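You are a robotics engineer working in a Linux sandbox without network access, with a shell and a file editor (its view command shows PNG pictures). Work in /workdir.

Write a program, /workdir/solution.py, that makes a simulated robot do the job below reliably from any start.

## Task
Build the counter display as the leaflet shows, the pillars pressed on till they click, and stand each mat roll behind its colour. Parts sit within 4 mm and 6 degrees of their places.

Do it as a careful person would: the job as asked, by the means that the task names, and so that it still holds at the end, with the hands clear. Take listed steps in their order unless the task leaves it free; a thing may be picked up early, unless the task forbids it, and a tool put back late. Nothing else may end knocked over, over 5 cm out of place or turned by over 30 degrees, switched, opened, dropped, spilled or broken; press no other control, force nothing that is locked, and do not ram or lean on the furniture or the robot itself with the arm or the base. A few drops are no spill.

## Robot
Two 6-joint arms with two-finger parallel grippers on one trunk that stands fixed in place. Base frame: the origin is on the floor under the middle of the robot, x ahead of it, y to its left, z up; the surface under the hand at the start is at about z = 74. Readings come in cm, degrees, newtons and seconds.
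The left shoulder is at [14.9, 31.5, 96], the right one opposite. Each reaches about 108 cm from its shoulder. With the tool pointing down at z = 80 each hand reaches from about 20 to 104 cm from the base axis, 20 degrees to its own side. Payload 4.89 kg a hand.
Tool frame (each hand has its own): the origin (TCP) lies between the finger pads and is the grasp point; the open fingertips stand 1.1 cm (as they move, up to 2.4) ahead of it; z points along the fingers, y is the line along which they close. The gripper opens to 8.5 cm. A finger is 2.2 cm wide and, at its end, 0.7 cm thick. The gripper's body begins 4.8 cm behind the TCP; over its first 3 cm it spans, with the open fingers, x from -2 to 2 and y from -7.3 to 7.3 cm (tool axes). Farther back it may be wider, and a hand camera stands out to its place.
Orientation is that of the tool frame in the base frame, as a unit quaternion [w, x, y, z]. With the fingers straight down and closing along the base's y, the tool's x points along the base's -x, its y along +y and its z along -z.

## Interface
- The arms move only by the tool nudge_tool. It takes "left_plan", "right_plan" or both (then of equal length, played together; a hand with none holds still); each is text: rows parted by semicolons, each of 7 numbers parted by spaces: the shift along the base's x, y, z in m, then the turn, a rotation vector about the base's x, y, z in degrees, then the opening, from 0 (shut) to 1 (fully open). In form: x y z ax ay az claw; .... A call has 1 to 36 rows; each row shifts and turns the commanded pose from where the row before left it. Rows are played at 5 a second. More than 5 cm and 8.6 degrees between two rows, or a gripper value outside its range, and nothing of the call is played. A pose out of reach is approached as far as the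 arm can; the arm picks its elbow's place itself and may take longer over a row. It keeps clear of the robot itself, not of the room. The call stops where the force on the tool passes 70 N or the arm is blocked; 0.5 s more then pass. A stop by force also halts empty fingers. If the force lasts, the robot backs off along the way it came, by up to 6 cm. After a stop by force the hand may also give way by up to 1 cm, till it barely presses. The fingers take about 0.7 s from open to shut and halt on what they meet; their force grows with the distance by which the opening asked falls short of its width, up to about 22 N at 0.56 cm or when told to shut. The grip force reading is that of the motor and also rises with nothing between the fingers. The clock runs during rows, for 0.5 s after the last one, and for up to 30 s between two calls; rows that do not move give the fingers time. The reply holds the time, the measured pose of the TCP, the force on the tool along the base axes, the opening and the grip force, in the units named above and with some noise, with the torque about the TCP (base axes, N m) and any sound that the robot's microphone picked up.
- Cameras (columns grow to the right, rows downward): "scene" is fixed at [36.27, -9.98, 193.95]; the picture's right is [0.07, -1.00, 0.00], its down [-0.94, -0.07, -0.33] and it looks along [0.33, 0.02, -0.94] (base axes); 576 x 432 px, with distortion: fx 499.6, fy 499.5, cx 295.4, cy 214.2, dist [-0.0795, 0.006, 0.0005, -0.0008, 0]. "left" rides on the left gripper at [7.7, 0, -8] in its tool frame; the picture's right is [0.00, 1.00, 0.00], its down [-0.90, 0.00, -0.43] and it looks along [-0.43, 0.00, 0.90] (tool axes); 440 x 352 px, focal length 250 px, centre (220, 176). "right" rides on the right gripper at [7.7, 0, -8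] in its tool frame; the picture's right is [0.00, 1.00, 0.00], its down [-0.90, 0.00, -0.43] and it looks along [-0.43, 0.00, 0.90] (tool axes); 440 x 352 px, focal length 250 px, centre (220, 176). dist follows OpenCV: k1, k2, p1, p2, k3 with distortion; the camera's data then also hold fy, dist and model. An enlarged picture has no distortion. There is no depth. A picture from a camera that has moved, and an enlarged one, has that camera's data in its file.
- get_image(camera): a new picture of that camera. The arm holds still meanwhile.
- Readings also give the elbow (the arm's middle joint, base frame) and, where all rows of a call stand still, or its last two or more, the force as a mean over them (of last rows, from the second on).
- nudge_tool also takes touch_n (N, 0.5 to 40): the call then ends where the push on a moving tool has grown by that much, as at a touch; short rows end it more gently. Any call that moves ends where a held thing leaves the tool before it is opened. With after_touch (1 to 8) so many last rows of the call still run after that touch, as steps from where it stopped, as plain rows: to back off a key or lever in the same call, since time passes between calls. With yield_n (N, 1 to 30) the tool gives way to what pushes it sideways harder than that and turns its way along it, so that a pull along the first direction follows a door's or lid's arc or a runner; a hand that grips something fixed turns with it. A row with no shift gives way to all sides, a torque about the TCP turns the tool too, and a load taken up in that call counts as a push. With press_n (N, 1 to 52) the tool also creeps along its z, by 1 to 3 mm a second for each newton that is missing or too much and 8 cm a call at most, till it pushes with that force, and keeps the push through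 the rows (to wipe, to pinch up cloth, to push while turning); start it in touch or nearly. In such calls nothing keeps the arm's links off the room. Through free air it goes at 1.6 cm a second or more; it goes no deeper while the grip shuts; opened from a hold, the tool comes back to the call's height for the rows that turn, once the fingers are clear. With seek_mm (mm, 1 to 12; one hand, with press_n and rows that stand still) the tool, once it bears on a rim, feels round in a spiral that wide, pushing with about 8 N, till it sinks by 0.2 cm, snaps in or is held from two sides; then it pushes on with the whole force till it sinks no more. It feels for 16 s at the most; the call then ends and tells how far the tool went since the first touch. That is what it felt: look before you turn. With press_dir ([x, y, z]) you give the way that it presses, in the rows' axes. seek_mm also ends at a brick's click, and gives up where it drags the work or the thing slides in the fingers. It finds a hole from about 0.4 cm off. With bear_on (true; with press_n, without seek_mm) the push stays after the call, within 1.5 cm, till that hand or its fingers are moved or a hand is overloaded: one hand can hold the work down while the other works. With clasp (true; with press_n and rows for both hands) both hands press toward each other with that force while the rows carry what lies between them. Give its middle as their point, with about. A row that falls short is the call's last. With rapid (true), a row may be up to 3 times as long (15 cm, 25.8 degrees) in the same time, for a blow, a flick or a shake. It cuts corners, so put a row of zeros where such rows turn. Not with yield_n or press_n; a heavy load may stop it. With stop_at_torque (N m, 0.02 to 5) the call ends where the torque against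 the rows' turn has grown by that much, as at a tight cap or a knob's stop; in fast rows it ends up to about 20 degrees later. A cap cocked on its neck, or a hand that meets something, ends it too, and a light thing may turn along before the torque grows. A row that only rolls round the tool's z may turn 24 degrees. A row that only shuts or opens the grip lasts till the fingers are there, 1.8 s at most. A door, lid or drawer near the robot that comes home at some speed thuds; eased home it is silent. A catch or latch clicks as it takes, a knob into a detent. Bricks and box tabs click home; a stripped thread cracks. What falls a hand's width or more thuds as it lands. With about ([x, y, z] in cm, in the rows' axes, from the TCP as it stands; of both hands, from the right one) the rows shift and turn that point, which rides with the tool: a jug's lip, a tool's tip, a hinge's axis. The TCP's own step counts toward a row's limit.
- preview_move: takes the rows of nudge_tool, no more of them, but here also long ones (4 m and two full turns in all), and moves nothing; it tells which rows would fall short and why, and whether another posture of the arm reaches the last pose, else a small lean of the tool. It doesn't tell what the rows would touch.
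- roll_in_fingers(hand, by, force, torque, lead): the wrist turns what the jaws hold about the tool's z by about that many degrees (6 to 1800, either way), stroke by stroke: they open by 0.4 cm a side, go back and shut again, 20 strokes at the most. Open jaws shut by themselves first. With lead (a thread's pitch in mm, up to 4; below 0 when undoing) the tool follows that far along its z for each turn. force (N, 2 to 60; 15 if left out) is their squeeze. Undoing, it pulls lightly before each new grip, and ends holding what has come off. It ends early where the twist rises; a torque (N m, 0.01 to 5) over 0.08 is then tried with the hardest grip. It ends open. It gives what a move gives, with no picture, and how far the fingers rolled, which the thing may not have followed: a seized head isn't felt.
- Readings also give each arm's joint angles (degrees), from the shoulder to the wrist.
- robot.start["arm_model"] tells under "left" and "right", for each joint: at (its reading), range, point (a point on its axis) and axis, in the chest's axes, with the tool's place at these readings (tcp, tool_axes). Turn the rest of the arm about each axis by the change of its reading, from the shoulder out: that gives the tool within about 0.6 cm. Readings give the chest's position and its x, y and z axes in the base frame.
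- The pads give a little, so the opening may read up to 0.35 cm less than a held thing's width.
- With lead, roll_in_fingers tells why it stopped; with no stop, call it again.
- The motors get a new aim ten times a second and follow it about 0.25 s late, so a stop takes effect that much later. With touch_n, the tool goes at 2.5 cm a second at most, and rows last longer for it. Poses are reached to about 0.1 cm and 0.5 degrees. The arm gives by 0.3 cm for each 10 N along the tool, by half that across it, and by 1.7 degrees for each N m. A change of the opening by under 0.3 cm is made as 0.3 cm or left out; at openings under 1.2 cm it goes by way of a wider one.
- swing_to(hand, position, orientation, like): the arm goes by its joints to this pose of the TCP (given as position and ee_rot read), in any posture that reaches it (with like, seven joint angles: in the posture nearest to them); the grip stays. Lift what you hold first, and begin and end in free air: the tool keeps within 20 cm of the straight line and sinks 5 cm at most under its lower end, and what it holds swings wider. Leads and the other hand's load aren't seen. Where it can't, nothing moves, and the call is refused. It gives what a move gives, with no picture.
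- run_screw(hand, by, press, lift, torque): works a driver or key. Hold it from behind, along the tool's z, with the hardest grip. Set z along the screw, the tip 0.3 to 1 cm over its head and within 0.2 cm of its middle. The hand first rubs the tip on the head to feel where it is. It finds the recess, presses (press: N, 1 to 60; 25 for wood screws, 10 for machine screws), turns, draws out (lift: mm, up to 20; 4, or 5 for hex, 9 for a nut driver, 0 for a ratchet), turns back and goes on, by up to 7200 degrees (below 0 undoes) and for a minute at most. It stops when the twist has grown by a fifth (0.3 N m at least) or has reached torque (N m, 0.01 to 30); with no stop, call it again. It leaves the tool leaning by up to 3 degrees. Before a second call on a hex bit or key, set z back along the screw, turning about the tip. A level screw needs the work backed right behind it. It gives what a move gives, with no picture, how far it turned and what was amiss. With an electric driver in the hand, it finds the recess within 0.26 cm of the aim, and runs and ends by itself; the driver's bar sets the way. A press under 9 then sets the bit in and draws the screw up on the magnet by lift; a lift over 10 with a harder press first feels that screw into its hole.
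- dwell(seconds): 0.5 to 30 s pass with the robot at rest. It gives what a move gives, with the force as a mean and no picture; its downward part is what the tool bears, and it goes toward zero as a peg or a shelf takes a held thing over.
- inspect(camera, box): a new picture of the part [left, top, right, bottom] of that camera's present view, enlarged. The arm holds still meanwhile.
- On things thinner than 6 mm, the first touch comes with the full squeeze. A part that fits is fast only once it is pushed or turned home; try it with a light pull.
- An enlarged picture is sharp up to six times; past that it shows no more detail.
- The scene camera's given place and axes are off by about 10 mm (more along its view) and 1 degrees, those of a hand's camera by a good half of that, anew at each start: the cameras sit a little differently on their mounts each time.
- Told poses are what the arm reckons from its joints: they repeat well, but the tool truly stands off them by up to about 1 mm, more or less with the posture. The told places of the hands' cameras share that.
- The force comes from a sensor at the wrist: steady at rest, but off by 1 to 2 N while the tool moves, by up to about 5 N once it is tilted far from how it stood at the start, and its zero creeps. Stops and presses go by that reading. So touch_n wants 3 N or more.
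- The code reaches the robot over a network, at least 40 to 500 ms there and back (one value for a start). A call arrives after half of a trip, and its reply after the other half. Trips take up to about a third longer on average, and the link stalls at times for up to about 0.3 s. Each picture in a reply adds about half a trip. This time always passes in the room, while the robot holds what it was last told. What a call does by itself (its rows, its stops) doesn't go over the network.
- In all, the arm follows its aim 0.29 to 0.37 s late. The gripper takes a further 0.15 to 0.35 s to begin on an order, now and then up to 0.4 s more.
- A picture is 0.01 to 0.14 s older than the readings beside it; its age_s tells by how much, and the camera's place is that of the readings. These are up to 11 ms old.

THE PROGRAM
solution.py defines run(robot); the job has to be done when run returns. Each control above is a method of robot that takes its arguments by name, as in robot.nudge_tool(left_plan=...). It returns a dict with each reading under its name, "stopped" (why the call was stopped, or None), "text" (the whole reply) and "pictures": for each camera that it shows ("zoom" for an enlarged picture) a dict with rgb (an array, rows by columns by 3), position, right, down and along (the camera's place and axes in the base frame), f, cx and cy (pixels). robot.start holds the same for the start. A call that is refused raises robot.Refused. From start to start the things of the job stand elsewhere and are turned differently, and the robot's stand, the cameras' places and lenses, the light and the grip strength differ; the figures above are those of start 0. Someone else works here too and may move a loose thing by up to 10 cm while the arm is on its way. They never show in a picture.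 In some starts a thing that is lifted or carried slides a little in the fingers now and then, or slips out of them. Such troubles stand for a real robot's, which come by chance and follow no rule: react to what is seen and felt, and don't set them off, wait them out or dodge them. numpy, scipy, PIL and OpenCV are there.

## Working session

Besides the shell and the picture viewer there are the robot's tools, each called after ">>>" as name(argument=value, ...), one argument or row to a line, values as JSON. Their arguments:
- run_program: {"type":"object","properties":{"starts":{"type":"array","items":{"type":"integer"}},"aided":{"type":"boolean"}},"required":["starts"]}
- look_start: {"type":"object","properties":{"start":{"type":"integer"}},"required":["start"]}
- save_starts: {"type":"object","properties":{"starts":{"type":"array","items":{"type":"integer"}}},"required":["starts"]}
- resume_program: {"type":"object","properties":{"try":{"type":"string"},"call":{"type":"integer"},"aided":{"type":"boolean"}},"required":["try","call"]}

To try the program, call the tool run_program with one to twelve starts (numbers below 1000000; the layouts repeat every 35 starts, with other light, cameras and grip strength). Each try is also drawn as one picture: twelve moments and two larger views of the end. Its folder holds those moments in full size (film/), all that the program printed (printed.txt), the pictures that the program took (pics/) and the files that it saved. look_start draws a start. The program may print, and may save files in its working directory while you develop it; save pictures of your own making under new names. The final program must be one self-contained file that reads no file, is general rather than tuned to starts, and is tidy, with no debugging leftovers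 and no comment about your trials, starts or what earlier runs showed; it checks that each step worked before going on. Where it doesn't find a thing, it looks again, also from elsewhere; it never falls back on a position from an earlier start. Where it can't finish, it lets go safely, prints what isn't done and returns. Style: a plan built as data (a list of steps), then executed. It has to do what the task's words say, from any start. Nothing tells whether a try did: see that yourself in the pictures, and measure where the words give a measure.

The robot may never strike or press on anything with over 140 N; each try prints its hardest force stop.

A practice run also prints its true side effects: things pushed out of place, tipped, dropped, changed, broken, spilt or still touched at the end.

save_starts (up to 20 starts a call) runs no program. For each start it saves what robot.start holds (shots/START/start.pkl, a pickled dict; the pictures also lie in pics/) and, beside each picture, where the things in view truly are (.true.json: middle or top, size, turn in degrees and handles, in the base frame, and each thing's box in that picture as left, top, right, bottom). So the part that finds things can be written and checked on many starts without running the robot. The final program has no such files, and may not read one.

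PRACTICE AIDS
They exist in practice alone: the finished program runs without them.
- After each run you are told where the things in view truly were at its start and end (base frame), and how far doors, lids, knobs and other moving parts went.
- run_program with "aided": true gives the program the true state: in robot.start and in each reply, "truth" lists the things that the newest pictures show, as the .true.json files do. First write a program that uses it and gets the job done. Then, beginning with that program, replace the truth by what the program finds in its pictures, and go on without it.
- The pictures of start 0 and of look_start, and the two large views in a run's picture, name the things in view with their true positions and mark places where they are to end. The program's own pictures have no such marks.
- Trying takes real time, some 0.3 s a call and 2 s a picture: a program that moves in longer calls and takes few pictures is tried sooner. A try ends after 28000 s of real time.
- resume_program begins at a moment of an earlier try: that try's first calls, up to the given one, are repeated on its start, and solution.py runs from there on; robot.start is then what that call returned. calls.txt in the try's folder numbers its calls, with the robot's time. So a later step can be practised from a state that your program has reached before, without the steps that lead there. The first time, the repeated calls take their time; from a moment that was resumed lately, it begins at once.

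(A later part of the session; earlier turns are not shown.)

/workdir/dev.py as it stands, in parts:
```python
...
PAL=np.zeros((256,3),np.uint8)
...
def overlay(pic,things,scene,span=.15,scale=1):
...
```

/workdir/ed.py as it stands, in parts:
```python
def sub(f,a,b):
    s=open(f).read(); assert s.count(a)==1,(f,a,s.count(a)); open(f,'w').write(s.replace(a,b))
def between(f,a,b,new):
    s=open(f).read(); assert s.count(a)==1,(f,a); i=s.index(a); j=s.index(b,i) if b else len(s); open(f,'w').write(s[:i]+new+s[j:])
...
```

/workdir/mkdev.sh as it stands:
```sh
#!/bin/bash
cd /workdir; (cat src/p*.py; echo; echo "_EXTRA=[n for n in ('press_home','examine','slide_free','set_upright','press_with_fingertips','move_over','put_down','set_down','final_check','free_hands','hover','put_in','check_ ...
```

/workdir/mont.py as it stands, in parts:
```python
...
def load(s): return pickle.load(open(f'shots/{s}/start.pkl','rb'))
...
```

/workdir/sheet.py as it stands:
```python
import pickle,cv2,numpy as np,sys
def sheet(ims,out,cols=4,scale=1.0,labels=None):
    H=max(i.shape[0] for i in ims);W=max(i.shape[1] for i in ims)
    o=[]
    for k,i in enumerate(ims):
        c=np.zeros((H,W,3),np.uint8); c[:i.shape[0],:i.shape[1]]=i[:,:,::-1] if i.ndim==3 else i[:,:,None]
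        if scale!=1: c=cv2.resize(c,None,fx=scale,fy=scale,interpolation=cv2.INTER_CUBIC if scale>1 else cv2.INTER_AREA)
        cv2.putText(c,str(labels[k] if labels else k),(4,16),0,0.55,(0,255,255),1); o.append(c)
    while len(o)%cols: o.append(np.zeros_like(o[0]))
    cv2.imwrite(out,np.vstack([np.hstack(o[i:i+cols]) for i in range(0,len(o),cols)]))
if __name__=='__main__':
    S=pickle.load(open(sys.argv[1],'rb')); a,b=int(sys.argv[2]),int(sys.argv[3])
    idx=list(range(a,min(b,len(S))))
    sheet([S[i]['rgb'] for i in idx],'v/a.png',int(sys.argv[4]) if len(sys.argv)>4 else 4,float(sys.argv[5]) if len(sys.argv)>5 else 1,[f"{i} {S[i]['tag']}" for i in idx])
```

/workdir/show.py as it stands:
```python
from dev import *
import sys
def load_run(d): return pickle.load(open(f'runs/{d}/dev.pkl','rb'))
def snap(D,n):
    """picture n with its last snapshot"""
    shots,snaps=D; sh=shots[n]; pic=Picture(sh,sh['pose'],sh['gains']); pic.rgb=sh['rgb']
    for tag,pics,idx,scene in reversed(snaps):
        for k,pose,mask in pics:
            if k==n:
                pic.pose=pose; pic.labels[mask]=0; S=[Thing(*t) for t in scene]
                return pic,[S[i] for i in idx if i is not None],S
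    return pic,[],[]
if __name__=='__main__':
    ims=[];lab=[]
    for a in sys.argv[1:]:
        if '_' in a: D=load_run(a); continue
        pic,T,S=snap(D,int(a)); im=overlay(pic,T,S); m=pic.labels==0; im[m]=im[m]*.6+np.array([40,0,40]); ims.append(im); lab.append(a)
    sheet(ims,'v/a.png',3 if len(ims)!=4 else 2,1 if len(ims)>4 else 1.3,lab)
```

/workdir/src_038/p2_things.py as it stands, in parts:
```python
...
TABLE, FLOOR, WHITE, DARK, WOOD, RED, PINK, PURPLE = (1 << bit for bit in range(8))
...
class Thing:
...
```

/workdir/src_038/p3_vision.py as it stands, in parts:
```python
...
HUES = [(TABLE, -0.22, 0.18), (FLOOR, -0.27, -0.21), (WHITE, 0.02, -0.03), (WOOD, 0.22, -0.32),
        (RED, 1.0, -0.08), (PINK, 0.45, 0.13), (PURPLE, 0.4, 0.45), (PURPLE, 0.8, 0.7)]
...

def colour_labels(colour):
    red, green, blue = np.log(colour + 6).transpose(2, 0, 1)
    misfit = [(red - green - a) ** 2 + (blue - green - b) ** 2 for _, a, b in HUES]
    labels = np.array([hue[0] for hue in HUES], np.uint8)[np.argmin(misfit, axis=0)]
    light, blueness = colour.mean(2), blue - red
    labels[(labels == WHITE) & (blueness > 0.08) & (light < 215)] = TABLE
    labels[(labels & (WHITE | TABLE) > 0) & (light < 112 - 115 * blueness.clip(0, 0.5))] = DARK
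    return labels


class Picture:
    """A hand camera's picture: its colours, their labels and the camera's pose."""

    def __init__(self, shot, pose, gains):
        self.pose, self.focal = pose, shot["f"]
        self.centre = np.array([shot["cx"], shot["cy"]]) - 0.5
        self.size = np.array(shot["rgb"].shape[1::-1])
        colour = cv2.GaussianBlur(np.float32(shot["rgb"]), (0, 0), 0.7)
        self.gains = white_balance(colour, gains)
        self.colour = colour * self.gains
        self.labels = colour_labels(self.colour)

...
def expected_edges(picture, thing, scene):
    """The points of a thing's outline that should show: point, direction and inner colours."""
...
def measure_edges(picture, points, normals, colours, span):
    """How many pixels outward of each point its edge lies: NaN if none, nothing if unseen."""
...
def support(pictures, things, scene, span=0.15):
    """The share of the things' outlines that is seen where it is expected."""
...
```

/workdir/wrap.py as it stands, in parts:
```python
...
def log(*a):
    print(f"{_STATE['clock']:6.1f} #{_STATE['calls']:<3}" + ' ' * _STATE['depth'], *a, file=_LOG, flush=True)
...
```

```bash
cd /workdir && cat ed.py && python3 - <<'E'
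from ed import *
between(V,'def colour_labels(colour):','class Picture:','''def colour_labels(colour, clipped):
    """What each pixel shows. A channel that is clipped may in truth be brighter than it reads."""
    logs, misfit = np.log(colour + 6).transpose(2, 0, 1), []
    for _, redder, bluer in HUES:
        levels = np.stack([logs[0] - redder, logs[1], logs[2] - bluer])
        red, green, blue = np.where(clipped, 0.25 * levels + 0.75 * levels.max(0), levels)
        misfit.append((red - green) ** 2 + (blue - green) ** 2)
    labels = np.array([hue[0] for hue in HUES], np.uint8)[np.argmin(misfit, axis=0)]
    light, blueness = colour.mean(2), logs[2] - logs[0]
    labels[(labels == WHITE) & (blueness > 0.08) & (light < 215) & ~clipped[0]] = TABLE
    labels[(labels & (WHITE | TABLE) > 0) & (light < 112 - 115 * blueness.clip(0, 0.5))] = DARK
    labels[clipped.all(0)] = WHITE
    return labels


''')
sub(V,'self.labels = colour_labels(self.colour)','self.labels = colour_labels(self.colour, colour.transpose(2, 0, 1) > 248)')
E
sed -n 15,50p src/p3_vision.py; ./mkdev.sh; python3 t61.py 038_start78 3 4 8 9
```

```text
def sub(f,a,b):
    s=open(f).read(); assert s.count(a)==1,(f,a,s.count(a)); open(f,'w').write(s.replace(a,b))
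def between(f,a,b,new):
    s=open(f).read(); assert s.count(a)==1,(f,a); i=s.index(a); j=s.index(b,i) if b else len(s); open(f,'w').write(s[:i]+new+s[j:])
G,T,V,M,C,J=[f'/workdir/src/{n}.py' for n in('p1_geometry','p2_things','p3_vision','p4_motion','p5_cell','p6_job')]


def colour_labels(colour, clipped):
    """What each pixel shows. A channel that is clipped may in truth be brighter than it reads."""
    logs, misfit = np.log(colour + 6).transpose(2, 0, 1), []
    for _, redder, bluer in HUES:
        levels = np.stack([logs[0] - redder, logs[1], logs[2] - bluer])
        red, green, blue = np.where(clipped, 0.25 * levels + 0.75 * levels.max(0), levels)
        misfit.append((red - green) ** 2 + (blue - green) ** 2)
    labels = np.array([hue[0] for hue in HUES], np.uint8)[np.argmin(misfit, axis=0)]
    light, blueness = colour.mean(2), logs[2] - logs[0]
    labels[(labels == WHITE) & (blueness > 0.08) & (light < 215) & ~clipped[0]] = TABLE
    labels[(labels & (WHITE | TABLE) > 0) & (light < 112 - 115 * blueness.clip(0, 0.5))] = DARK
    labels[clipped.all(0)] = WHITE
    return labels


class Picture:
    """A hand camera's picture: its colours, their labels and the camera's pose."""

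    def __init__(self, shot, pose, gains):
        self.pose, self.focal = pose, shot["f"]
        self.centre = np.array([shot["cx"], shot["cy"]]) - 0.5
        self.size = np.array(shot["rgb"].shape[1::-1])
        colour = cv2.GaussianBlur(np.float32(shot["rgb"]), (0, 0), 0.7)
        self.gains = white_balance(colour, gains)
        self.colour = colour * self.gains
        self.labels = colour_labels(self.colour, colour.transpose(2, 0, 1) > 248)

    def project(self, points):
        local = (points - self.pose[:3, 3]) @ self.pose[:3, :3]
        depth = np.maximum(local[..., 2], 0.5)
        return self.focal * local[..., :2] / depth[..., None] + self.centre, depth

    def ahead(self, solid):
        """The corners of that part of a solid which lies ahead of the camera."""
0.6635598234684541 [np.float64(0.970856102003643), np.float64(0.8782961460446247)]
0 [1.06 1.07 1.12] 0.87
1 [0.92 0.93 0.98] 0.9
2 [0.87 0.9  0.95] 0.92
3 [0.8  0.82 0.87] 0.89
4 [0.68 0.7  0.75] 0.73
5 [0.81 0.84 0.89] 0.89
6 [0.87 0.9  0.95] 0.89
7 [0.88 0.9  0.96] 0.88
8 [0.72 0.75 0.8 ] 0.79
9 [0.74 0.78 0.83] 0.73
10 [1.14 1.14 1.2 ] 0.92
11 [1.13 1.12 1.18] 0.94
12 [1.1  1.1  1.16] 0.93
13 [1.   1.02 1.08] 0.94
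```

View /workdir/v/a.png

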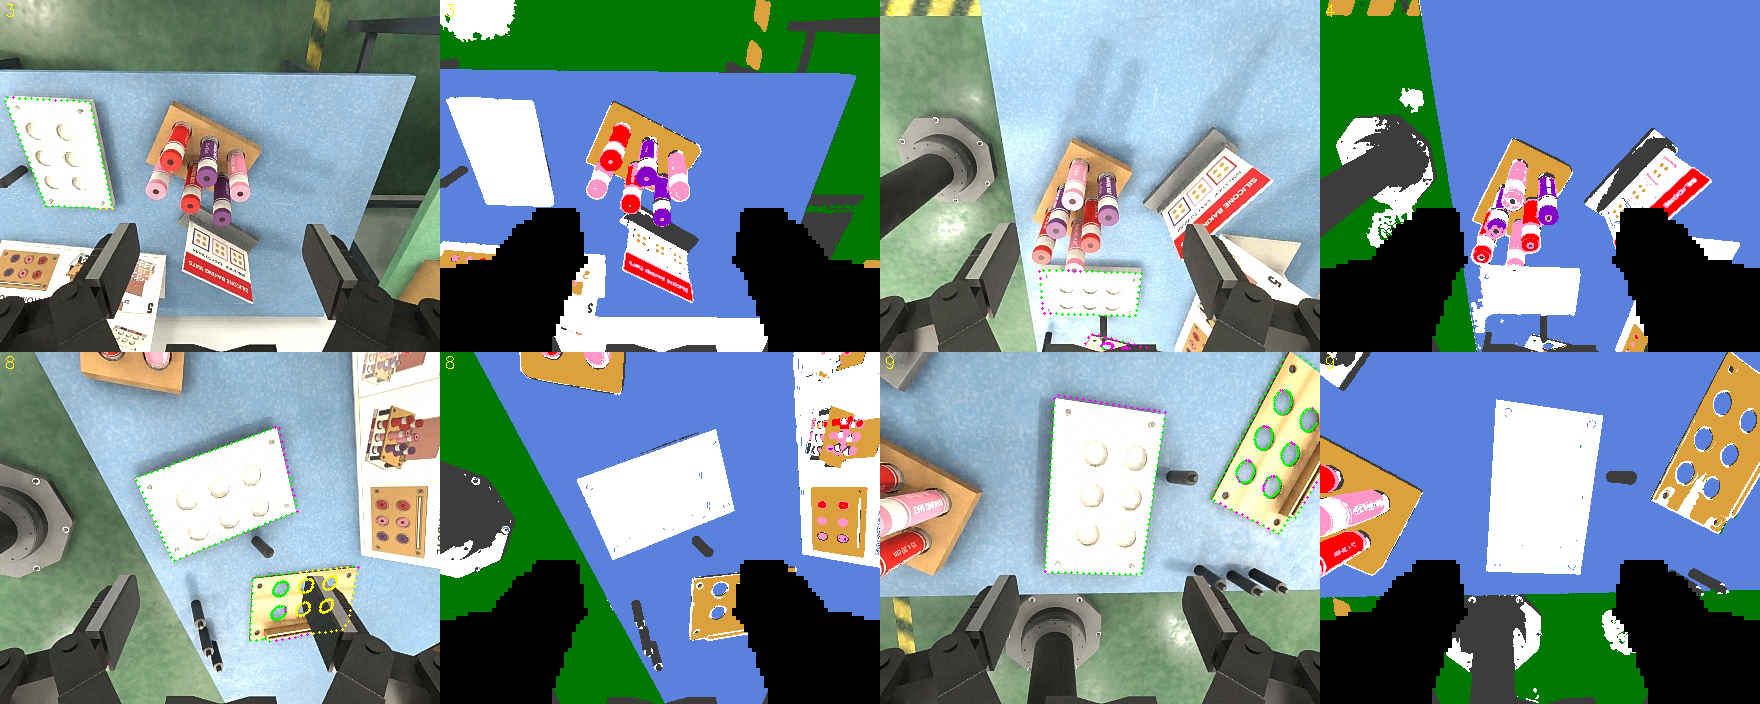

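```bash
cd /workdir && cat > t67.py <<'E'
# support of recorded fits under other exposures, for several clip levels
from show import *
import dev, os
if not os.path.exists('supset.pkl'):
    rng=np.random.default_rng(0); out=[]; seen=set()
    for d in sorted(glob.glob('runs/03[1258]_*')+glob.glob('runs/02[57]_*'),reverse=True):
        st=d.split('_',1)[1]
        if st in seen: continue
        try: shots,snaps=load_run(d[5:])
        except Exception: continue
        if len(shots)<40 or len(snaps)<10: continue
        seen.add(st)
        rest=sorted([s for s in snaps if s[0] in('sight','check','settle') and s[1]],key=lambda s:shots[s[1][0][0]]['gains'][1])
        for tag,pics,idx,scene in rest[:4]+[rest[k] for k in rng.choice(len(rest),4)]:
            out.append((d[5:],tag,[(dict(shots[k],truth=None),pose,mask) for k,pose,mask in pics[:2]],idx,scene))
    pickle.dump(out,open('supset.pkl','wb'))
DS=pickle.load(open('supset.pkl','rb'))
def alter(sh,k,cast):
    f=np.float32(k*np.array(cast)); return dict(sh,rgb=np.uint8((sh['rgb']*f).clip(0,255)+.5)),np.float32(sh['gains']/f)
for k,cast in ((1,(1,1,1)),(1.2,(1.06,1,.97)),(1.2,(.97,1,1.06)))[int(sys.argv[1])::2]:
    R={}
    for run,tag,pics,idx,scene in DS:
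        S=[Thing(*t) for t in scene]; P=[]
        for sh,pose,mask in pics:
            s,g=alter(sh,k,cast); p=Picture(s,pose,g); p.mask=mask; p.raw=(p.colour/p.gains).transpose(2,0,1); P.append(p)
        E={i:[expected_edges(p,S[i],S) for p in P] for i in idx[:2] if i is not None}
        for level in (300,248,240,232):
            for p in P: p.labels=colour_labels(p.colour,p.raw>level); p.labels[p.mask]=0
            for i,es in E.items():
                f=n=0
                for p,e in zip(P,es):
                    if len(e[0]): o,s=measure_edges(p,*e,.15); f+=np.isfinite(o[s]).sum(); n+=s.sum()
                if n>15: R.setdefault(S[i].kind.split()[-1],{}).setdefault(level,[]).append(f/(n+5))
    print(k,cast)
    for kind,r in R.items(): print('  ',kind,len(r[300]),' | '.join(f'{l}: {np.mean(v):.3f} p5 {np.percentile(v,5):.2f}' for l,v in r.items()))
E
python3 t67.py 1 > o2.txt; python3 t67.py 0 > o1.txt; cat o1.txt o2.txt
```

```text
1 (1, 1, 1)
   pillar 152 300: 0.908 p5 0.78 | 248: 0.908 p5 0.78 | 240: 0.908 p5 0.78 | 232: 0.908 p5 0.78
   roll 171 300: 0.758 p5 0.57 | 248: 0.759 p5 0.57 | 240: 0.761 p5 0.57 | 232: 0.761 p5 0.57
   deck 215 300: 0.918 p5 0.87 | 248: 0.919 p5 0.87 | 240: 0.919 p5 0.87 | 232: 0.919 p5 0.87
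   base 78 300: 0.832 p5 0.43 | 248: 0.832 p5 0.43 | 240: 0.832 p5 0.43 | 232: 0.830 p5 0.43
   card 28 300: 0.759 p5 0.45 | 248: 0.759 p5 0.45 | 240: 0.758 p5 0.45 | 232: 0.758 p5 0.45
1.2 (0.97, 1, 1.06)
   pillar 152 300: 0.909 p5 0.78 | 248: 0.909 p5 0.78 | 240: 0.909 p5 0.78 | 232: 0.909 p5 0.78
   roll 171 300: 0.753 p5 0.57 | 248: 0.766 p5 0.60 | 240: 0.763 p5 0.60 | 232: 0.762 p5 0.58
   deck 215 300: 0.895 p5 0.73 | 248: 0.904 p5 0.75 | 240: 0.904 p5 0.75 | 232: 0.902 p5 0.75
   base 78 300: 0.775 p5 0.29 | 248: 0.767 p5 0.28 | 240: 0.773 p5 0.29 | 232: 0.772 p5 0.29
   card 28 300: 0.750 p5 0.45 | 248: 0.749 p5 0.45 | 240: 0.750 p5 0.45 | 232: 0.752 p5 0.46
1.2 (1.06, 1, 0.97)
   pillar 152 300: 0.908 p5 0.79 | 248: 0.908 p5 0.79 | 240: 0.908 p5 0.79 | 232: 0.908 p5 0.79
   roll 171 300: 0.695 p5 0.48 | 248: 0.764 p5 0.57 | 240: 0.763 p5 0.57 | 232: 0.760 p5 0.57
   deck 215 300: 0.849 p5 0.56 | 248: 0.897 p5 0.76 | 240: 0.897 p5 0.76 | 232: 0.896 p5 0.75
   base 78 300: 0.755 p5 0.18 | 248: 0.808 p5 0.39 | 240: 0.803 p5 0.39 | 232: 0.798 p5 0.39
   card 28 300: 0.753 p5 0.46 | 248: 0.757 p5 0.46 | 240: 0.759 p5 0.46 | 232: 0.760 p5 0.46
```

```bash
cd /workdir && sed -i 's/colour.transpose(2, 0, 1) > 248/colour.transpose(2, 0, 1) > 240/' src/p3_vision.py && ./mkdev.sh && cat > t68.py <<'E'
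from show import *
DS=pickle.load(open('supset.pkl','rb'))
def alter(sh,k,cast):
    f=np.float32(k*np.array(cast)); return dict(sh,rgb=np.uint8((sh['rgb']*f).clip(0,255)+.5)),np.float32(sh['gains']/f)
kind=sys.argv[1]; k,cast=((1,(1,1,1)),(1.2,(1.06,1,.97)),(1.2,(.97,1,1.06)))[int(sys.argv[2])]
res=[]
for run,tag,pics,idx,scene in DS:
    S=[Thing(*t) for t in scene]
    for i in idx[:2]:
        if i is None or S[i].kind!=kind: continue
        sh,pose,mask=pics[0]; s,g=alter(sh,k,cast); p=Picture(s,pose,g); p.labels[mask]=0; p.rgb=s['rgb']
        e=expected_edges(p,S[i],S)
        if len(e[0]) and measure_edges(p,*e,.15)[1].sum()>15: res.append((support([p],[S[i]],S),run,tag,p,S[i],S))
res.sort(key=lambda r:r[0]); ims=[];lab=[]
for s,run,tag,p,t,S in res[:8]:
    ims+=[overlay(p,[t],S),PAL[p.labels]]; lab+=[f'{run} {tag} {s:.2f}',f'{p.gains}']
sheet(ims,'v/a.png',4,1,lab)
E
python3 t68.py base 0
```

```text
(no output)
```

View /workdir/v/a.png

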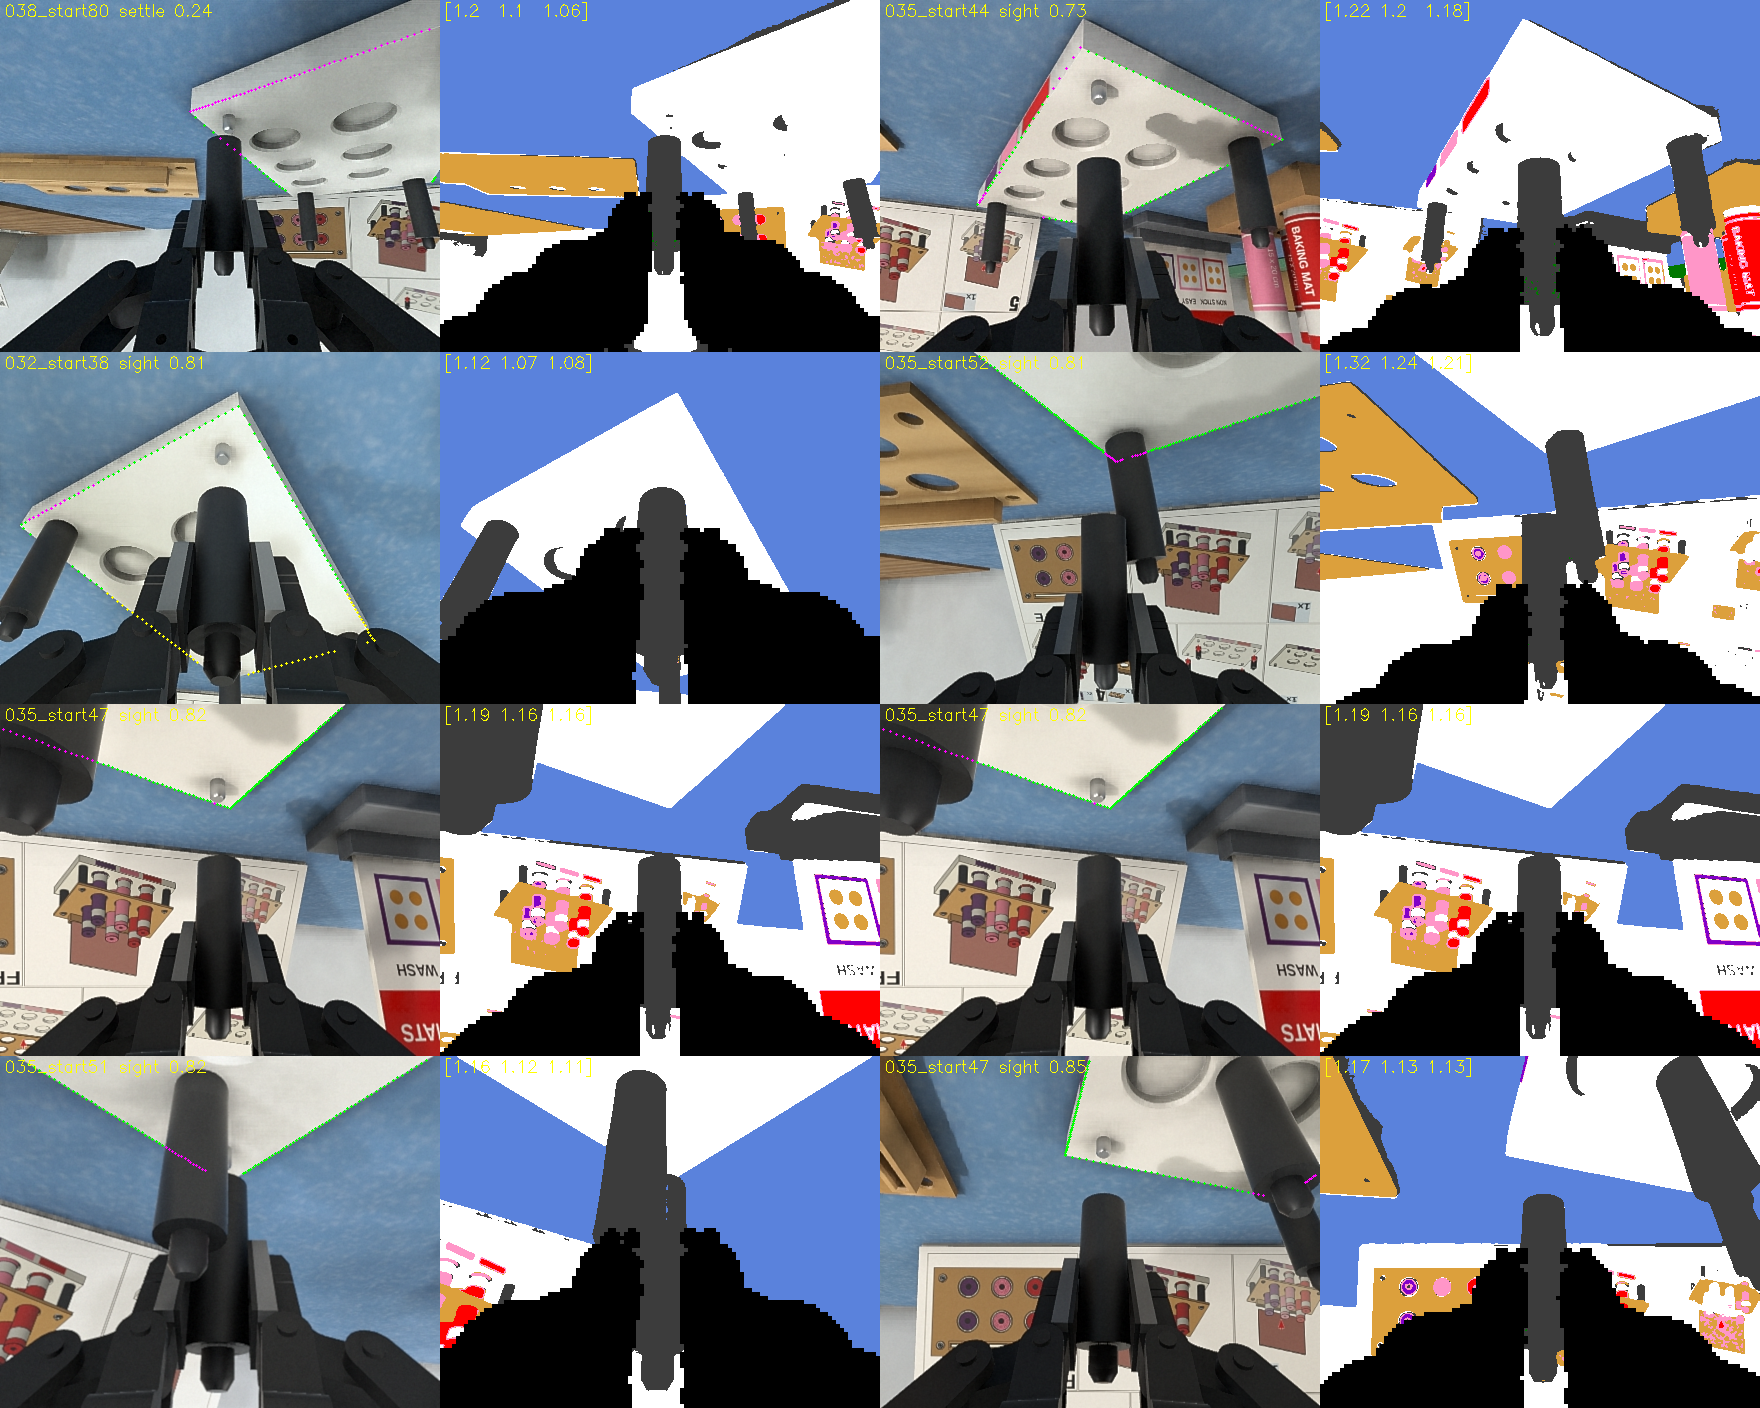

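```bash
cd /workdir && cat src/p6_job.py
```

```text
# ---------------------------------------------------------------- picking up and setting down

HEADROOM = 2.5


def with_holder(work, part):
    holders = [holder for holder in work.loose("card holder") if distance(holder.pose, part.pose) < 3]
    return [part] + (holders if part.kind == "card" else [])


def examine(work, pillar):
    """A closer look at a lying pillar, to tell at which end its peg is."""
    arm = work.take_turn("left" if pillar.middle()[1] > 0 else "right")
    work.view(arm, [pillar], (26, 32, 40), lambda sights, _: 5 * np.linalg.norm(sights + UP, axis=1))
    pictures = [arm.picture(np.vstack([pillar.corners() - 2, pillar.corners() + 2]))]
    guesses, others = variants(pillar), work.all_but(pillar)
    for guess in guesses:
        fit(pictures, [guess], [sliding([guess])], others, ROUGH + FINE)
    pillar.pose = max(guesses, key=lambda guess: support(pictures, [guess], others, 0.12)).pose
    if not follow(pictures, [pillar], [pillar], work.things):
        raise Trouble("the pillar is not where it was")


def watch(work, arm, things):
    """Brings the other hand's camera to where it sees what this hand handles, and these things."""
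    face, weight = things[0].pose[:3, 1], 9 if things[0].kind == "card" else 1
    work.view(work.other(arm), things, (34, 44, 56),
              lambda sights, _: 6 * np.abs(sights[:, 2] + 0.5) - weight * np.abs(sights @ face))


def watcher_picture(work, arm, around):
    picture = work.other(arm).picture(around)
    picture.blot(np.delete(arm.balls(), arm.load_rows(), 0), 0.6)
    return picture


def between_pads(tool, pose, hold):
    """The jaws centre a part and turn it to lie flat between them; along them it stays as it is."""
    slack = inv(tool) @ pose @ hold
    pitch = turn_between(np.eye(4), slack)[1]
    return tool @ offset([slack[0, 3], 0, slack[2, 3], 0, pitch, 0]) @ inv(hold)


def approach(work, source, side, number):
    """Brings an open hand to just before its grip on a part; returns the arm."""
    arm = work.take_turn(side)
    work.tried.append((side, number))
    work.travel(arm, source.best(side, number)[1] @ shift(z=-APPROACH), source.handling.opening)
    return arm


def pick_up(work, arm, source, number):
    part, handling = source.part, source.handling
    hold, group = handling.grips[number][1], with_holder(work, part)
    on_part = inv(part.pose) @ source.best(arm.side, number)[1]
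    around = np.vstack([part.corners() - 1, part.corners() + 1])
    if part.kind == "card":
        watch(work, arm, [part])
    picture = watcher_picture(work, arm, around) if part.kind == "card" else arm.picture(around)
    if not follow([picture], [part], group, work.things):
        raise Trouble(f"the {part.kind} is not where it was")
    goal = part.pose @ on_part
    arm.go(goal @ shift(z=-APPROACH))
    if arm.feel(goal, 5) and distance(arm.tool, goal) > 0.3:
        arm.go(arm.tool @ shift(z=-APPROACH))
        raise Trouble(f"something is in the way to the {part.kind}")
    arm.go(goal)
    arm.set_opening(0)
    if not arm.holds(part):
        let_go(arm, part)
        raise Trouble(f"the fingers missed the {part.kind}")
    twin = min(handling.twins, key=lambda t: np.abs(inv(t @ hold) @ on_part - np.eye(4)).sum())
    part.pose = part.pose @ twin
    motion = between_pads(arm.tool, part.pose, hold) @ inv(part.pose)
    for thing in group:
        thing.pose = motion @ thing.pose
    part.squeeze = arm.gap / handling.width if part.kind in COLUMNS else 1.0
    arm.hold(part)
    arm.grip, arm.origin = number, part.pose
    gripped, axis = arm.tool, part.pose[:3, 2] * np.sign(part.pose[2, 2])
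    try:
        arm.go(shift(*(axis if axis[2] > 0.95 else UP) * (source.rise + 0.5)) @ gripped, 1.2)
    except Trouble:
        if arm.holds(part):
            arm.feel(gripped, 4)
            let_go(arm, part)
        raise


def let_go(arm, part):
    """Eases the grip, so that the part settles between the pads, then opens and backs off."""
    arm.hold(None)
    part.squeeze = 1.0
    arm.play([arm.tool] * 3, HANDLING[part.kind].width + 0.4)
    arm.set_opening(HANDLING[part.kind].opening)
    arm.go(arm.tool @ shift(z=-APPROACH), 1.5)


def set_down(work, arm, pose):
    """Lowers the load at a free place till it bears on something, and lets go of it."""
    part = arm.load
    rise = rise_to_free(Thing(part.kind, pose), work.all_but(part))
    work.park(work.other(arm))
    work.travel(arm, shift(z=rise + HEADROOM) @ pose @ inv(arm.in_hand))
    find_in_hand(work, arm, [arm.picture(part.corners())])
    if not arm.feel(shift(z=rise) @ pose @ inv(arm.in_hand), 8):
        arm.feel(shift(z=-1.5) @ pose @ inv(arm.in_hand), 4)
    let_go(arm, part)


def free_places(work, part, near):
    """The stances of a part on the bare table, the nearest to this point first."""
    others = work.all_but(part)
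    rests = [turn(z=yaw) for yaw in (range(0, 360, 30) if part.kind == "deck" else [0])]
    if part.is_rod() and part.is_lying():
        rests += [turn(z=yaw) @ RESTS[part.kind][1][0] for yaw in range(0, 360, 45)]
    for x, y in sorted(GRID[::8, ::8].reshape(-1, 2), key=lambda place: np.linalg.norm(place - near)):
        for rest in rests:
            resting = Thing(part.kind, shift(x, y, TABLE_TOP) @ rest)
            if work.is_over_table(resting) and room_around(resting, others) > 2.5:
                yield Stance(resting, others, HEADROOM)


def put_down(work, arm):
    """Frees a hand of its load: the card goes back into its holder, other parts onto the table."""
    if arm.load.kind == "card":
        return set_down(work, arm, arm.origin)
    for stop in free_places(work, arm.load, arm.origin[:2, 3]):
        pose = stop.gripped(arm.side, arm.grip)
        tools = [shift(z=height) @ pose @ inv(arm.in_hand) for height in (0, stop.lift)]
        if stop.best(arm.side, arm.grip)[0] < 2 and reachable(arm.side, tools).all():
            return set_down(work, arm, pose)
    raise Trouble(f"no room for the {arm.load.kind}")


def slides(work, rod):
    """The shifts along its axis that take a lying rod to where it can be gripped, shortest first."""
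    others, axis = work.all_but(rod), rod.pose[:3, 2] * (1, 1, 0)
    for length in sorted(either_way(*range(4, 25, 2)), key=abs):
        track = [shift(*step) for step in np.linspace(0 * axis, length * axis, abs(length))]
        rooms = [room_around(Thing(rod.kind, step @ rod.pose), others) for step in track]
        end = Stance(Thing(rod.kind, track[-1] @ rod.pose), others)
        if min(rooms) > min(rooms[0], 0) - 0.5 and work.is_over_table(end.part):
            if choose_grip(end, end)[0] < np.inf:
                yield track


def slide_free(work, rod):
    """Presses the shut fingers on a lying rod that no grip serves for, and drags it free."""
    top = shift(*rod.middle() + rod.solids()[0].half[0] * UP) @ turn(z=yaw_of(rod.pose @ turn(y=-90)))
    tools = [top @ pointing(heading, tilt) @ shift(-1.1 * np.sign(tilt), 0, -fingertip(0))
             for tilt in sorted(either_way(0, 20, 35), key=abs) for heading in range(0, 360, 45)]
    for track in slides(work, rod):
        for tool, side in product(tools, MIRROR):
            way = [shift(z=height) @ step @ tool for height in (0, APPROACH) for step in track]
            if clearance(side, way, hand_balls(0), work.all_but(rod)).min() > 0.15:
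                arm = work.take_turn(side)
                work.travel(arm, shift(z=APPROACH) @ tool, 0)
                arm.feel(shift(z=-0.5) @ tool, 4)
                arm.play(straight(arm.tool, track[-1] @ arm.tool, 0.6), press_n=5, press_dir=[0, 0, -1])
                return arm.go(shift(z=APPROACH) @ arm.tool)
    raise Trouble(f"no grip serves for the {rod.kind}")


def move_over(work, source, target):
    """Takes a part to a place on the table from which one grip brings it to its target."""
    if choose_grip(source, source)[0] < np.inf:
        for stop in free_places(work, source.part, target.part.middle()[:2] - (12, 0)):
            cost, side, number = choose_grip(source, stop, work.tried)
            if cost < np.inf and choose_grip(stop, target)[0] < 8:
                arm = approach(work, source, side, number)
                pick_up(work, arm, source, number)
                return set_down(work, arm, stop.gripped(side, number))
    raise Trouble(f"no grip serves for the {source.part.kind}")


# ---------------------------------------------------------------- putting in

# How far a part may be off in the fingers: slid down, turned as well, anyhow, or once measured.
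SLID = np.array([0.1, 0.08, 0.5, 0.4, 0.3, 0.4])
TURNED = np.array([0.1, 0.08, 0.5, 0.4, 4.0, 0.4])
ASKEW = np.array([1.0, 0.1, 1.0, 1.0, 10.0, 1.0])
STEADY = np.array([0.08, 0.04, 0.1, 0.2, 0.2, 0.2])
ACROSS = np.array([0, 1, 0, 1, 0, 1])  # which of these go across the pads
# Where else a part may have got to in the fingers, how far off that may be, and how doubtful it is.
SLIPS = [(shift(z=z), SLID, 0.04 * abs(z)) for z in (1, -1, -2, -3)] + [(shift(z=-0.5), ASKEW, 0.15)]
SLIPS += [(turn(y=pitch), TURNED, 0.04) for pitch in either_way(5, 11)]
WIDE_SLIPS = [(shift(x), ASKEW, 0.12) for x in either_way(2, 4, 6)]
CLICK_FORCE = 20
SLOT_PLAY = 3  # by so many degrees the card may lean in its slot
WATCHED = ("deck", "card")  # the hand that holds these cannot see where they go
AIMS = 0.3 * np.vstack([np.zeros((2, 3)), circle(6)[[1, 4, 2, 5, 0, 3]], 2 * circle(4)])


def level_frame(tool):
    """The frame at the fingers with z upward and y along the line on which they close."""
    return placed(turn(z=np.degrees(np.arctan2(-tool[0, 1], tool[1, 1]))), tool[:3, 3])


def play_in_hand(arm, part, play):
    return Freedom([part], play * HANDLING[part.kind].give ** ACROSS, [level_frame(arm.tool)])


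def find_in_hand(work, arm, pictures):
    """Measures how the load sits in the fingers, in which it may have slid or turned; False if unseen."""
    part, others, frame = arm.load, work.all_but(arm.load), level_frame(arm.tool)
    start = between_pads(arm.tool, part.pose, HANDLING[part.kind].grips[arm.grip][1])

    def fitted(slip, play, doubt):
        guess = replace(part, pose=frame @ slip @ inv(frame) @ start)
        fit(pictures, [guess], [play_in_hand(arm, guess, play)], others, ROUGH + FINE)
        if part.kind in COLUMNS:  # its bands tell best how far a roll has slid
            doubt += 1.5 * (0.9 - likeness(pictures[0], guess))
        return max(support([p], [guess], others, 0.12) for p in pictures) - doubt, guess

    def better(best, rivals, apart):
        """A rival counts only where it differs from the simpler guess by more than the noise."""
        unlike = [rival for rival in rivals if np.abs(rival[1].corners() - best[1].corners()).max() > apart]
        return max([best] + unlike, key=lambda pair: pair[0])

    score, guess = better(fitted(np.eye(4), SLID, 0), [fitted(np.eye(4), TURNED, 0)], 0.3)
    if score < 0.75:
        slips = SLIPS + WIDE_SLIPS * (part.kind in WATCHED)
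        score, guess = better((score, guess), [fitted(*slip) for slip in slips], 0.5)
    if score > 0.3:
        part.pose = guess.pose
        arm.hold(part)
    return score > 0.3


def pictures_of(work, arm, part, seat, enlarged=True):
    """Pictures of a part and its seat: that of the working hand, then that of the watching one."""
    carrier = work.carrier()
    around = (carrier.pose @ seat)[:3, 3] + (4 if part.kind == "pillar" else 7) * circle(8)
    pictures = [arm.picture(np.vstack([part.corners(), around]) if enlarged else None)]
    if part.kind in WATCHED:
        both = np.vstack([part.corners(), carrier.corners()])
        pictures.append(watcher_picture(work, arm, both if enlarged else None))
    return pictures


def relate(work, pictures, part, freedom):
    """Fits a part and the display in the same pictures; tells whether the display is there."""
    marks, before = work.marks(), [member.pose for member in work.display]
    cameras = [Freedom([picture], [0.12] * 3 + [0.2] * 3) for picture in pictures]
    follow(pictures, marks, work.display, work.things, 0.7)
    fit(pictures, marks + [part], [sliding(work.display, 0.3), freedom] + cameras, work.things, FINE)
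    if support(pictures, marks, work.things) > needed(marks[0]):
        return True
    for member, pose in zip(work.display, before):
        member.pose = pose
    return False


def sight_in(work, arm, seat):
    """Measures how the load sits in the hand and where the display stands; False if it is gone."""
    part = arm.load
    pictures = pictures_of(work, arm, part, seat)
    if not find_in_hand(work, arm, pictures):
        raise Trouble(f"the {part.kind} has shifted too far in the fingers")
    if not relate(work, pictures, part, play_in_hand(arm, part, STEADY)):
        part.pose = arm.tool @ arm.in_hand
        return False
    arm.hold(part)
    return True


def hover(work, arm, place):
    """Carries the load to above its place on the base; returns the seat on the carrier."""
    part = arm.load
    target = Stance(Thing(part.kind, work.display[0].pose @ place), work.all_but(part), HEADROOM)
    if target.best(arm.side, arm.grip)[0] == np.inf:
        raise Trouble(f"this grip does not serve for the {part.kind}")
    seated = target.gripped(arm.side, arm.grip)
    work.park(work.other(arm))
    work.travel(arm, shift(z=target.lift) @ seated @ inv(arm.in_hand))
    if part.kind in WATCHED:
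        watch(work, arm, [part] + work.marks())
    return inv(work.carrier().pose) @ seated, target.rise


def line_up(work, arm, seat, rise):
    """Brings the load straight over its seat, so high above it; False if the display is gone."""
    for _ in range(4):
        if not sight_in(work, arm, seat):
            return False
        wanted = shift(z=rise) @ work.carrier().pose @ seat
        error = replace(arm.load, pose=wanted).corners() - arm.load.corners()
        if np.abs(error[:, :2]).max() > 1.0:
            arm.go(shift(z=HEADROOM) @ wanted @ inv(arm.in_hand), 1.0)
            continue
        arm.go(wanted @ inv(arm.in_hand), 1.0)
        if np.abs(error[:, :2]).max() < 0.15 and np.abs(error[:, 2]).max() < HEADROOM + 0.5:
            break
    return True


def sits(work, part, seat):
    found, wanted = part.corners(), replace(part, pose=work.carrier().pose @ seat).corners()
    return (np.abs(np.sort(found[:, 2]) - np.sort(wanted[:, 2])).max() < 0.55
            and np.linalg.norm((found - wanted).mean(0)[:2]) < 0.75)


def put_in(work, arm, place):
    """Carries the load to its place and lowers it in; returns its seat on the carrier."""
    part = arm.load
    seat, rise = hover(work, arm, place)
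    for aim in AIMS:
        if not line_up(work, arm, seat, rise):
            pictures = pictures_of(work, arm, part, seat, False)
            work.rise(arm, 12)
            if not work.locate_display(pictures + pictures_of(work, arm, part, seat, False), work.things):
                raise Trouble("the display is not where it was")
            seat, rise = hover(work, arm, place)
            continue
        aside = shift(*level_frame(arm.tool)[:3, :3] @ aim)
        goal = aside @ work.carrier().pose @ seat @ inv(arm.in_hand)
        if any(aim):
            arm.go(shift(z=rise) @ goal)
        arm.feel(shift(z=-0.9) @ goal, 9 if part.kind == "pillar" else 6)
        if part.kind == "pillar" and 0.45 < arm.tool[2, 3] - goal[2, 3] < 1.8:
            arm.seek(CLICK_FORCE)
        short = arm.tool[2, 3] - goal[2, 3]
        if part.kind == "pillar" and "snap" in arm.heard:
            return seat
        if part.kind in COLUMNS and short < 4:
            return seat  # it is through the deck, which would come along if it were drawn out askew
        # A wide part that is caught at one end turns in the fingers, so the height alone is no proof.
        if short < 0.45 and (part.kind not in WATCHED or sight_in(work, arm, seat) and sits(work, part, seat)):
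            return seat
        arm.go(shift(z=max(rise, short + 1.2)) @ goal, 1.0)
    raise Trouble(f"the {part.kind} does not go in")


def press_home(arm, force):
    """Pushes straight down; tells whether the catch has clicked."""
    if "snap" not in arm.heard:
        arm.feel(shift(z=-2.0) @ arm.tool, force, 0.25)
    return "snap" in arm.heard


def press_with_fingertips(arm, pillar):
    """Pushes on a pillar's peg with the shut fingers, harder than its catch can withstand."""
    corner = np.sign(arm.tool[2, 0]) * -1.0 * min(abs(arm.tool[2, 0]) * 8, 1)
    on_peg = placed(arm.tool, apply(pillar.pose, 7.1 * UP)) @ shift(-corner, 0, -fingertip(0))
    start = arm.tool
    arm.go(shift(z=2) @ start)
    arm.set_opening(0)
    arm.go(shift(z=1.5) @ on_peg)
    arm.feel(shift(z=-0.5) @ on_peg, 4)
    press_home(arm, 28)
    arm.go(shift(z=2) @ start)
    arm.set_opening(HANDLING["pillar"].opening)


def check_seat(work, arm, part, seat):
    """Looks at the part just let go of, which has to sit in its seat; returns how it leans."""
    pictures, others = pictures_of(work, arm, part, seat), work.all_but(part)
    play = [0.3, 0.3, 0.5, 2, 2, 2 * (part.kind == "deck")]
    if part.kind == "card":
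        play = [0.2, 0.02, 0.1, 2, 0.3, 0.1]
        guesses = [Thing("card", part.pose @ turn(x=lean)) for lean in either_way(0, SLOT_PLAY)]
        part.pose = max(guesses, key=lambda guess: support(pictures, [guess], others, 0.25)).pose
    if not relate(work, pictures, part, Freedom([part], play)):
        raise Trouble("the display is not where it was")
    if max(support([picture], [part], work.things) for picture in pictures) < 0.35:
        raise Trouble(f"the {part.kind} is not in its seat")
    if not sits(work, part, seat):
        raise Trouble(f"the {part.kind} does not sit right")
    lean, part.pose = part.pose[:3, 2] - UP, work.carrier().pose @ seat
    return lean


def set_upright(work, arm, card, seat, lean):
    """A card that leans in the play of its slot is gripped again and let go of further over."""
    tool = arm.tool @ shift(z=APPROACH)
    for _ in range(3):
        if np.degrees(np.linalg.norm(lean)) < SLOT_PLAY / 2:
            break
        tool = shift(*-0.15 * lean / np.linalg.norm(lean)) @ tool
        arm.go(tool, 1.0)
        arm.set_opening(0)
        let_go(arm, card)
        lean = check_seat(work, arm, card, seat)


# ---------------------------------------------------------------- the job

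ATTEMPTS, ROUNDS = 5, 3


@dataclass
class Step:
    """One part to be fitted, its place on the base and, once done, the part that sits there."""
    kind: str
    place: np.ndarray
    name: str
    part: Thing = None

    def finish(self, work, part):
        self.part = part
        work.display.append(part)

    def is_open(self, work):
        return self.part not in work.display


def make_plan(base):
    """The leaflet's steps. Of like parts the farthest go first, so the hand need not pass them."""
    def farthest_first(places, side):
        shoulder = apply(inv(base.pose) @ MIRROR[side], SHOULDER)[:2]
        return sorted(places, key=lambda place: -np.linalg.norm(place - shoulder))

    colour_at = {x: kind for kind, x in COLUMNS.items()}
    plan = [Step("pillar", shift(x, y, 2.0), f"pillar {number + 1} on its stud")
            for number, (x, y) in enumerate(farthest_first(STUDS, "right"))]
    plan += [Step("deck", shift(z=8.0), "the deck on the pillars")]
    plan += [Step(colour_at[x], shift(x, y, 1.2), f"the {'front' if y < 0 else 'back'} {colour_at[x]}")
             for x, y in farthest_first(RECESSES, "left")]
    return plan + [Step("card", shift(0, SLOT, 8.6), "the header card in its slot")]


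def choose_part(work, step):
    """The loose part that suits a step best, as it stands and as it is to stand."""
    seated = Thing(step.kind, work.display[0].pose @ step.place)
    parts = work.loose(step.kind)
    in_the_way = ([part for part in parts if seated.gap(part.middle()) < 2]
                  or [part for part in parts if part.corners()[:, 2].min() > TABLE_TOP + 1.5])
    if not parts:
        raise Trouble(f"no {step.kind} is to be seen")
    return min(((Stance(part, work.all_but(part), skews=SKEWS if step.kind == "card" else (0,)),
                 Stance(seated, work.all_but(part), HEADROOM)) for part in in_the_way or parts),
               key=lambda stances: choose_grip(*stances, work.tried)[0])


def fetch(work, step):
    """Takes a part for this step with a grip that serves at its place; returns arm and part."""
    for arm in work.loaded():
        return arm, arm.load
    source, target = choose_part(work, step)
    # A pillar or roll that already stands in its seat is not lifted: it might take more along.
    stays = source.part.is_rod() and sits(work, source.part, work.seat(step.place))
    if source.part.is_rod() and source.part.is_lying() and choose_grip(source, source)[0] == np.inf:
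        slide_free(work, source.part)
        work.survey()
        source, target = choose_part(work, step)
    if step.kind == "pillar" and source.part.is_lying():
        examine(work, source.part)
        source, target = choose_part(work, step)
    if choose_grip(source, target)[0] >= BLIND and step.kind != "card" and not stays:
        move_over(work, source, target)
        source, target = choose_part(work, step)
    cost, side, number = choose_grip(source, target, work.tried)
    if cost == np.inf:
        raise Trouble(f"no grip serves for the {step.kind}")
    arm = approach(work, source, side, number)
    if not stays:
        pick_up(work, arm, source, number)
    return arm, source.part


def fit_part(work, step):
    arm, part = fetch(work, step)
    seat, arm.heard = work.seat(step.place), ""
    if arm.load:
        seat = put_in(work, arm, step.place)
        clicked = step.kind == "pillar" and press_home(arm, CLICK_FORCE)
        part.pose = work.carrier().pose @ seat
        if clicked:
            step.finish(work, part)
            return let_go(arm, part)
        let_go(arm, part)
    lean = check_seat(work, arm, part, seat)
    if step.kind == "pillar":
        press_with_fingertips(arm, part)
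        check_seat(work, arm, part, seat)
    if step.kind == "card":
        set_upright(work, arm, part, seat, lean)
    step.finish(work, part)


def free_hands(work, keep=None):
    """Forgets a load that is gone and puts down one that is held, unless it is of this kind."""
    for arm in work.loaded():
        if not arm.holds(arm.load):
            work.things.remove(arm.load)
            arm.hold(None)
        elif arm.load.kind != keep:
            put_down(work, arm)


def get_ready(work):
    """Takes stock of the table; after a trouble it looks anew, from more places."""
    for work.setbacks in range(ROUNDS):
        try:
            return work.survey(work.calibrate())
        except Trouble as trouble:
            print(f"looking round: {trouble}")
    raise Trouble("gave up on looking round")


def carry_out(work, step):
    """Does a step; after a trouble it surveys the table and tries anew."""
    work.tried = []
    for work.setbacks in range(ATTEMPTS):
        try:
            if work.setbacks:
                free_hands(work, keep="card" if work.setbacks != 3 else None)
                work.survey()
            if step.is_open(work):
                fit_part(work, step)
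            return
        except Trouble as trouble:
            print(f"{step.name}: {trouble}")
    raise Trouble(f"gave up on {step.name}")


def withdraw(work):
    """Leaves the hands empty and clear of everything."""
    try:
        free_hands(work)
    except Trouble as trouble:
        print(trouble)
        for arm in work.loaded():
            arm.feel(placed(arm.tool, at_height(arm.tool[:2, 3], 0)), 4)
            let_go(arm, arm.load)
    work.park_both()


def open_steps(work, plan):
    return [step for step in plan if step.is_open(work)]


def run(robot):
    work, plan = Workplace(robot), []
    try:
        get_ready(work)
        plan = make_plan(work.display[0])
        for _ in range(ROUNDS):
            for step in open_steps(work, plan):
                carry_out(work, step)
            work.survey()
            if not open_steps(work, plan):
                break
    except Trouble as trouble:
        print(trouble)
    try:
        withdraw(work)
    except Trouble as trouble:
        print(f"clearing the hands: {trouble}")
    undone = [step.name for step in open_steps(work, plan)] if plan else ["everything"]
    print("Not done: " + ", ".join(undone) if undone else "The display is built.")
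```

```bash
cd /workdir && grep -n -B6 -A12 '!!' runs/038_start80/log.txt | cut -c1-220 | head -70
```

```text
(no output)
```

```bash
cd /workdir && grep -n -B5 -A9 'False' runs/038_start80/log.txt | cut -c1-230 | head -60; cat runs/038_start80/printed.txt; grep -c 'sight False' runs/03[258]_*/log.txt | grep -v ':0'
```

```text
34- 257.2 #88    PICK pillar left grip 10 tilt 45 at [70.11 -13.46 75] cost 0.3
35- 257.2 #89     settle pillar True pic 24 moved [.05 -.01 0] sup 0.95 err [.03 .08 0] tilt 90.0/90
36- 261.9 #91     . l 5 None   p [64.56, -15.15, 76.65] F [0.6, 0.0, 3.5] gap 3.84
37- 273.2 #96    sight True pic 25 inhand [-.06 -.05 .05] [-.32 -.03 .36] sup 0.92 carrier [-.19 -.25] 0.52 sup 0.65 err [.11 -.09 -.04] tilt 0.9/1 | err [.18 -.03 0] yaw 0.3
38- 275.9 #98    sight True pic 26 inhand [.03 0 .07] [.09 .02 -.09] sup 0.92 carrier [-.78 .01] 0.15 sup 0.49 err [.08 -.12 -.06] tilt 0.3/0 | err [-.60 -.02 0] yaw 0.4
39: 278.4 #100   sight False pic 27 inhand [.01 0 0] [.01 .01 0] sup 0.92 carrier [0 0] -0.00 sup 0.44 err [.07 -.08 -.13] tilt 0.5/0 | err [-.60 -.02 0] yaw 0.4
40- 282.2 #103   settle base True pic 28 moved [.51 -.04 0] sup 0.77 err [-.09 -.06 0] yaw 0.1 tilt 0.0/0
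41- 285.7 #105   sight True pic 30 inhand [-.05 0 -.05] [-.02 0 .02] sup 0.92 carrier [.07 .01] 0.21 sup 0.64 err [.09 -.05 -.07] tilt 0.1/0 | err [-.02 -.05 0] yaw 0.4
42- 288.6 #107   sight True pic 31 inhand [.02 .01 .04] [.07 .01 -.07] sup 0.92 carrier [-.17 .04] -0.05 sup 0.46 err [.10 -.11 -.06] tilt 0.0/0 | err [-.20 -.02 0] yaw 0.3
43: 291.0 #109   sight False pic 32 inhand [.03 0 .01] [0 .01 .01] sup 0.92 carrier [0 0] -0.00 sup 0.45 err [.13 -.08 -.09] tilt 0.0/0 | err [-.20 -.02 0] yaw 0.3
44- 294.8 #112   settle base True pic 33 moved [.12 -.03 0] sup 0.77 err [-.07 -.05 0] yaw 0.1 tilt 0.0/0
45- 298.4 #114   sight True pic 35 inhand [-.06 0 -.07] [.05 -.01 -.05] sup 0.91 carrier [.09 -.03] 0.26 sup 0.63 err [.10 -.06 .01] tilt 0.1/0 | err [.01 -.08 0] yaw 0.4
46- 304.4 #117   . l 9    p [73.79, -11.92, 82.83] F [0.2, -1.5, 2.5] gap 1.96
47- 310.9 #118   . l SEEK stopped in row 3 (left hand): it sank and bears again, or is held from two sides; the commanded pose is now the measured one heard snap p [73.46, -12.06, 81.8] F [-0.2, -1.5, 3.8] gap 1.96
48- 310.9 #118  press_home -> True
49- 316.1 #121 STEP the deck on the pillars
50- 327.5 #123   PICK deck right grip 20 tilt 0 at [84.82 -34.59 74] cost 0.2
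51- 327.5 #124    settle deck True pic 36 moved [.03 .07 0] sup 0.95 err [-.05 .17 0] yaw 0.1 tilt 0.0/0
52- 332.2 #126    . r 5 None   p [79.75, -31.83, 77.24] F [0.0, -0.4, 0.3] gap 3.55
The display is built.
runs/038_start80/log.txt:2
```

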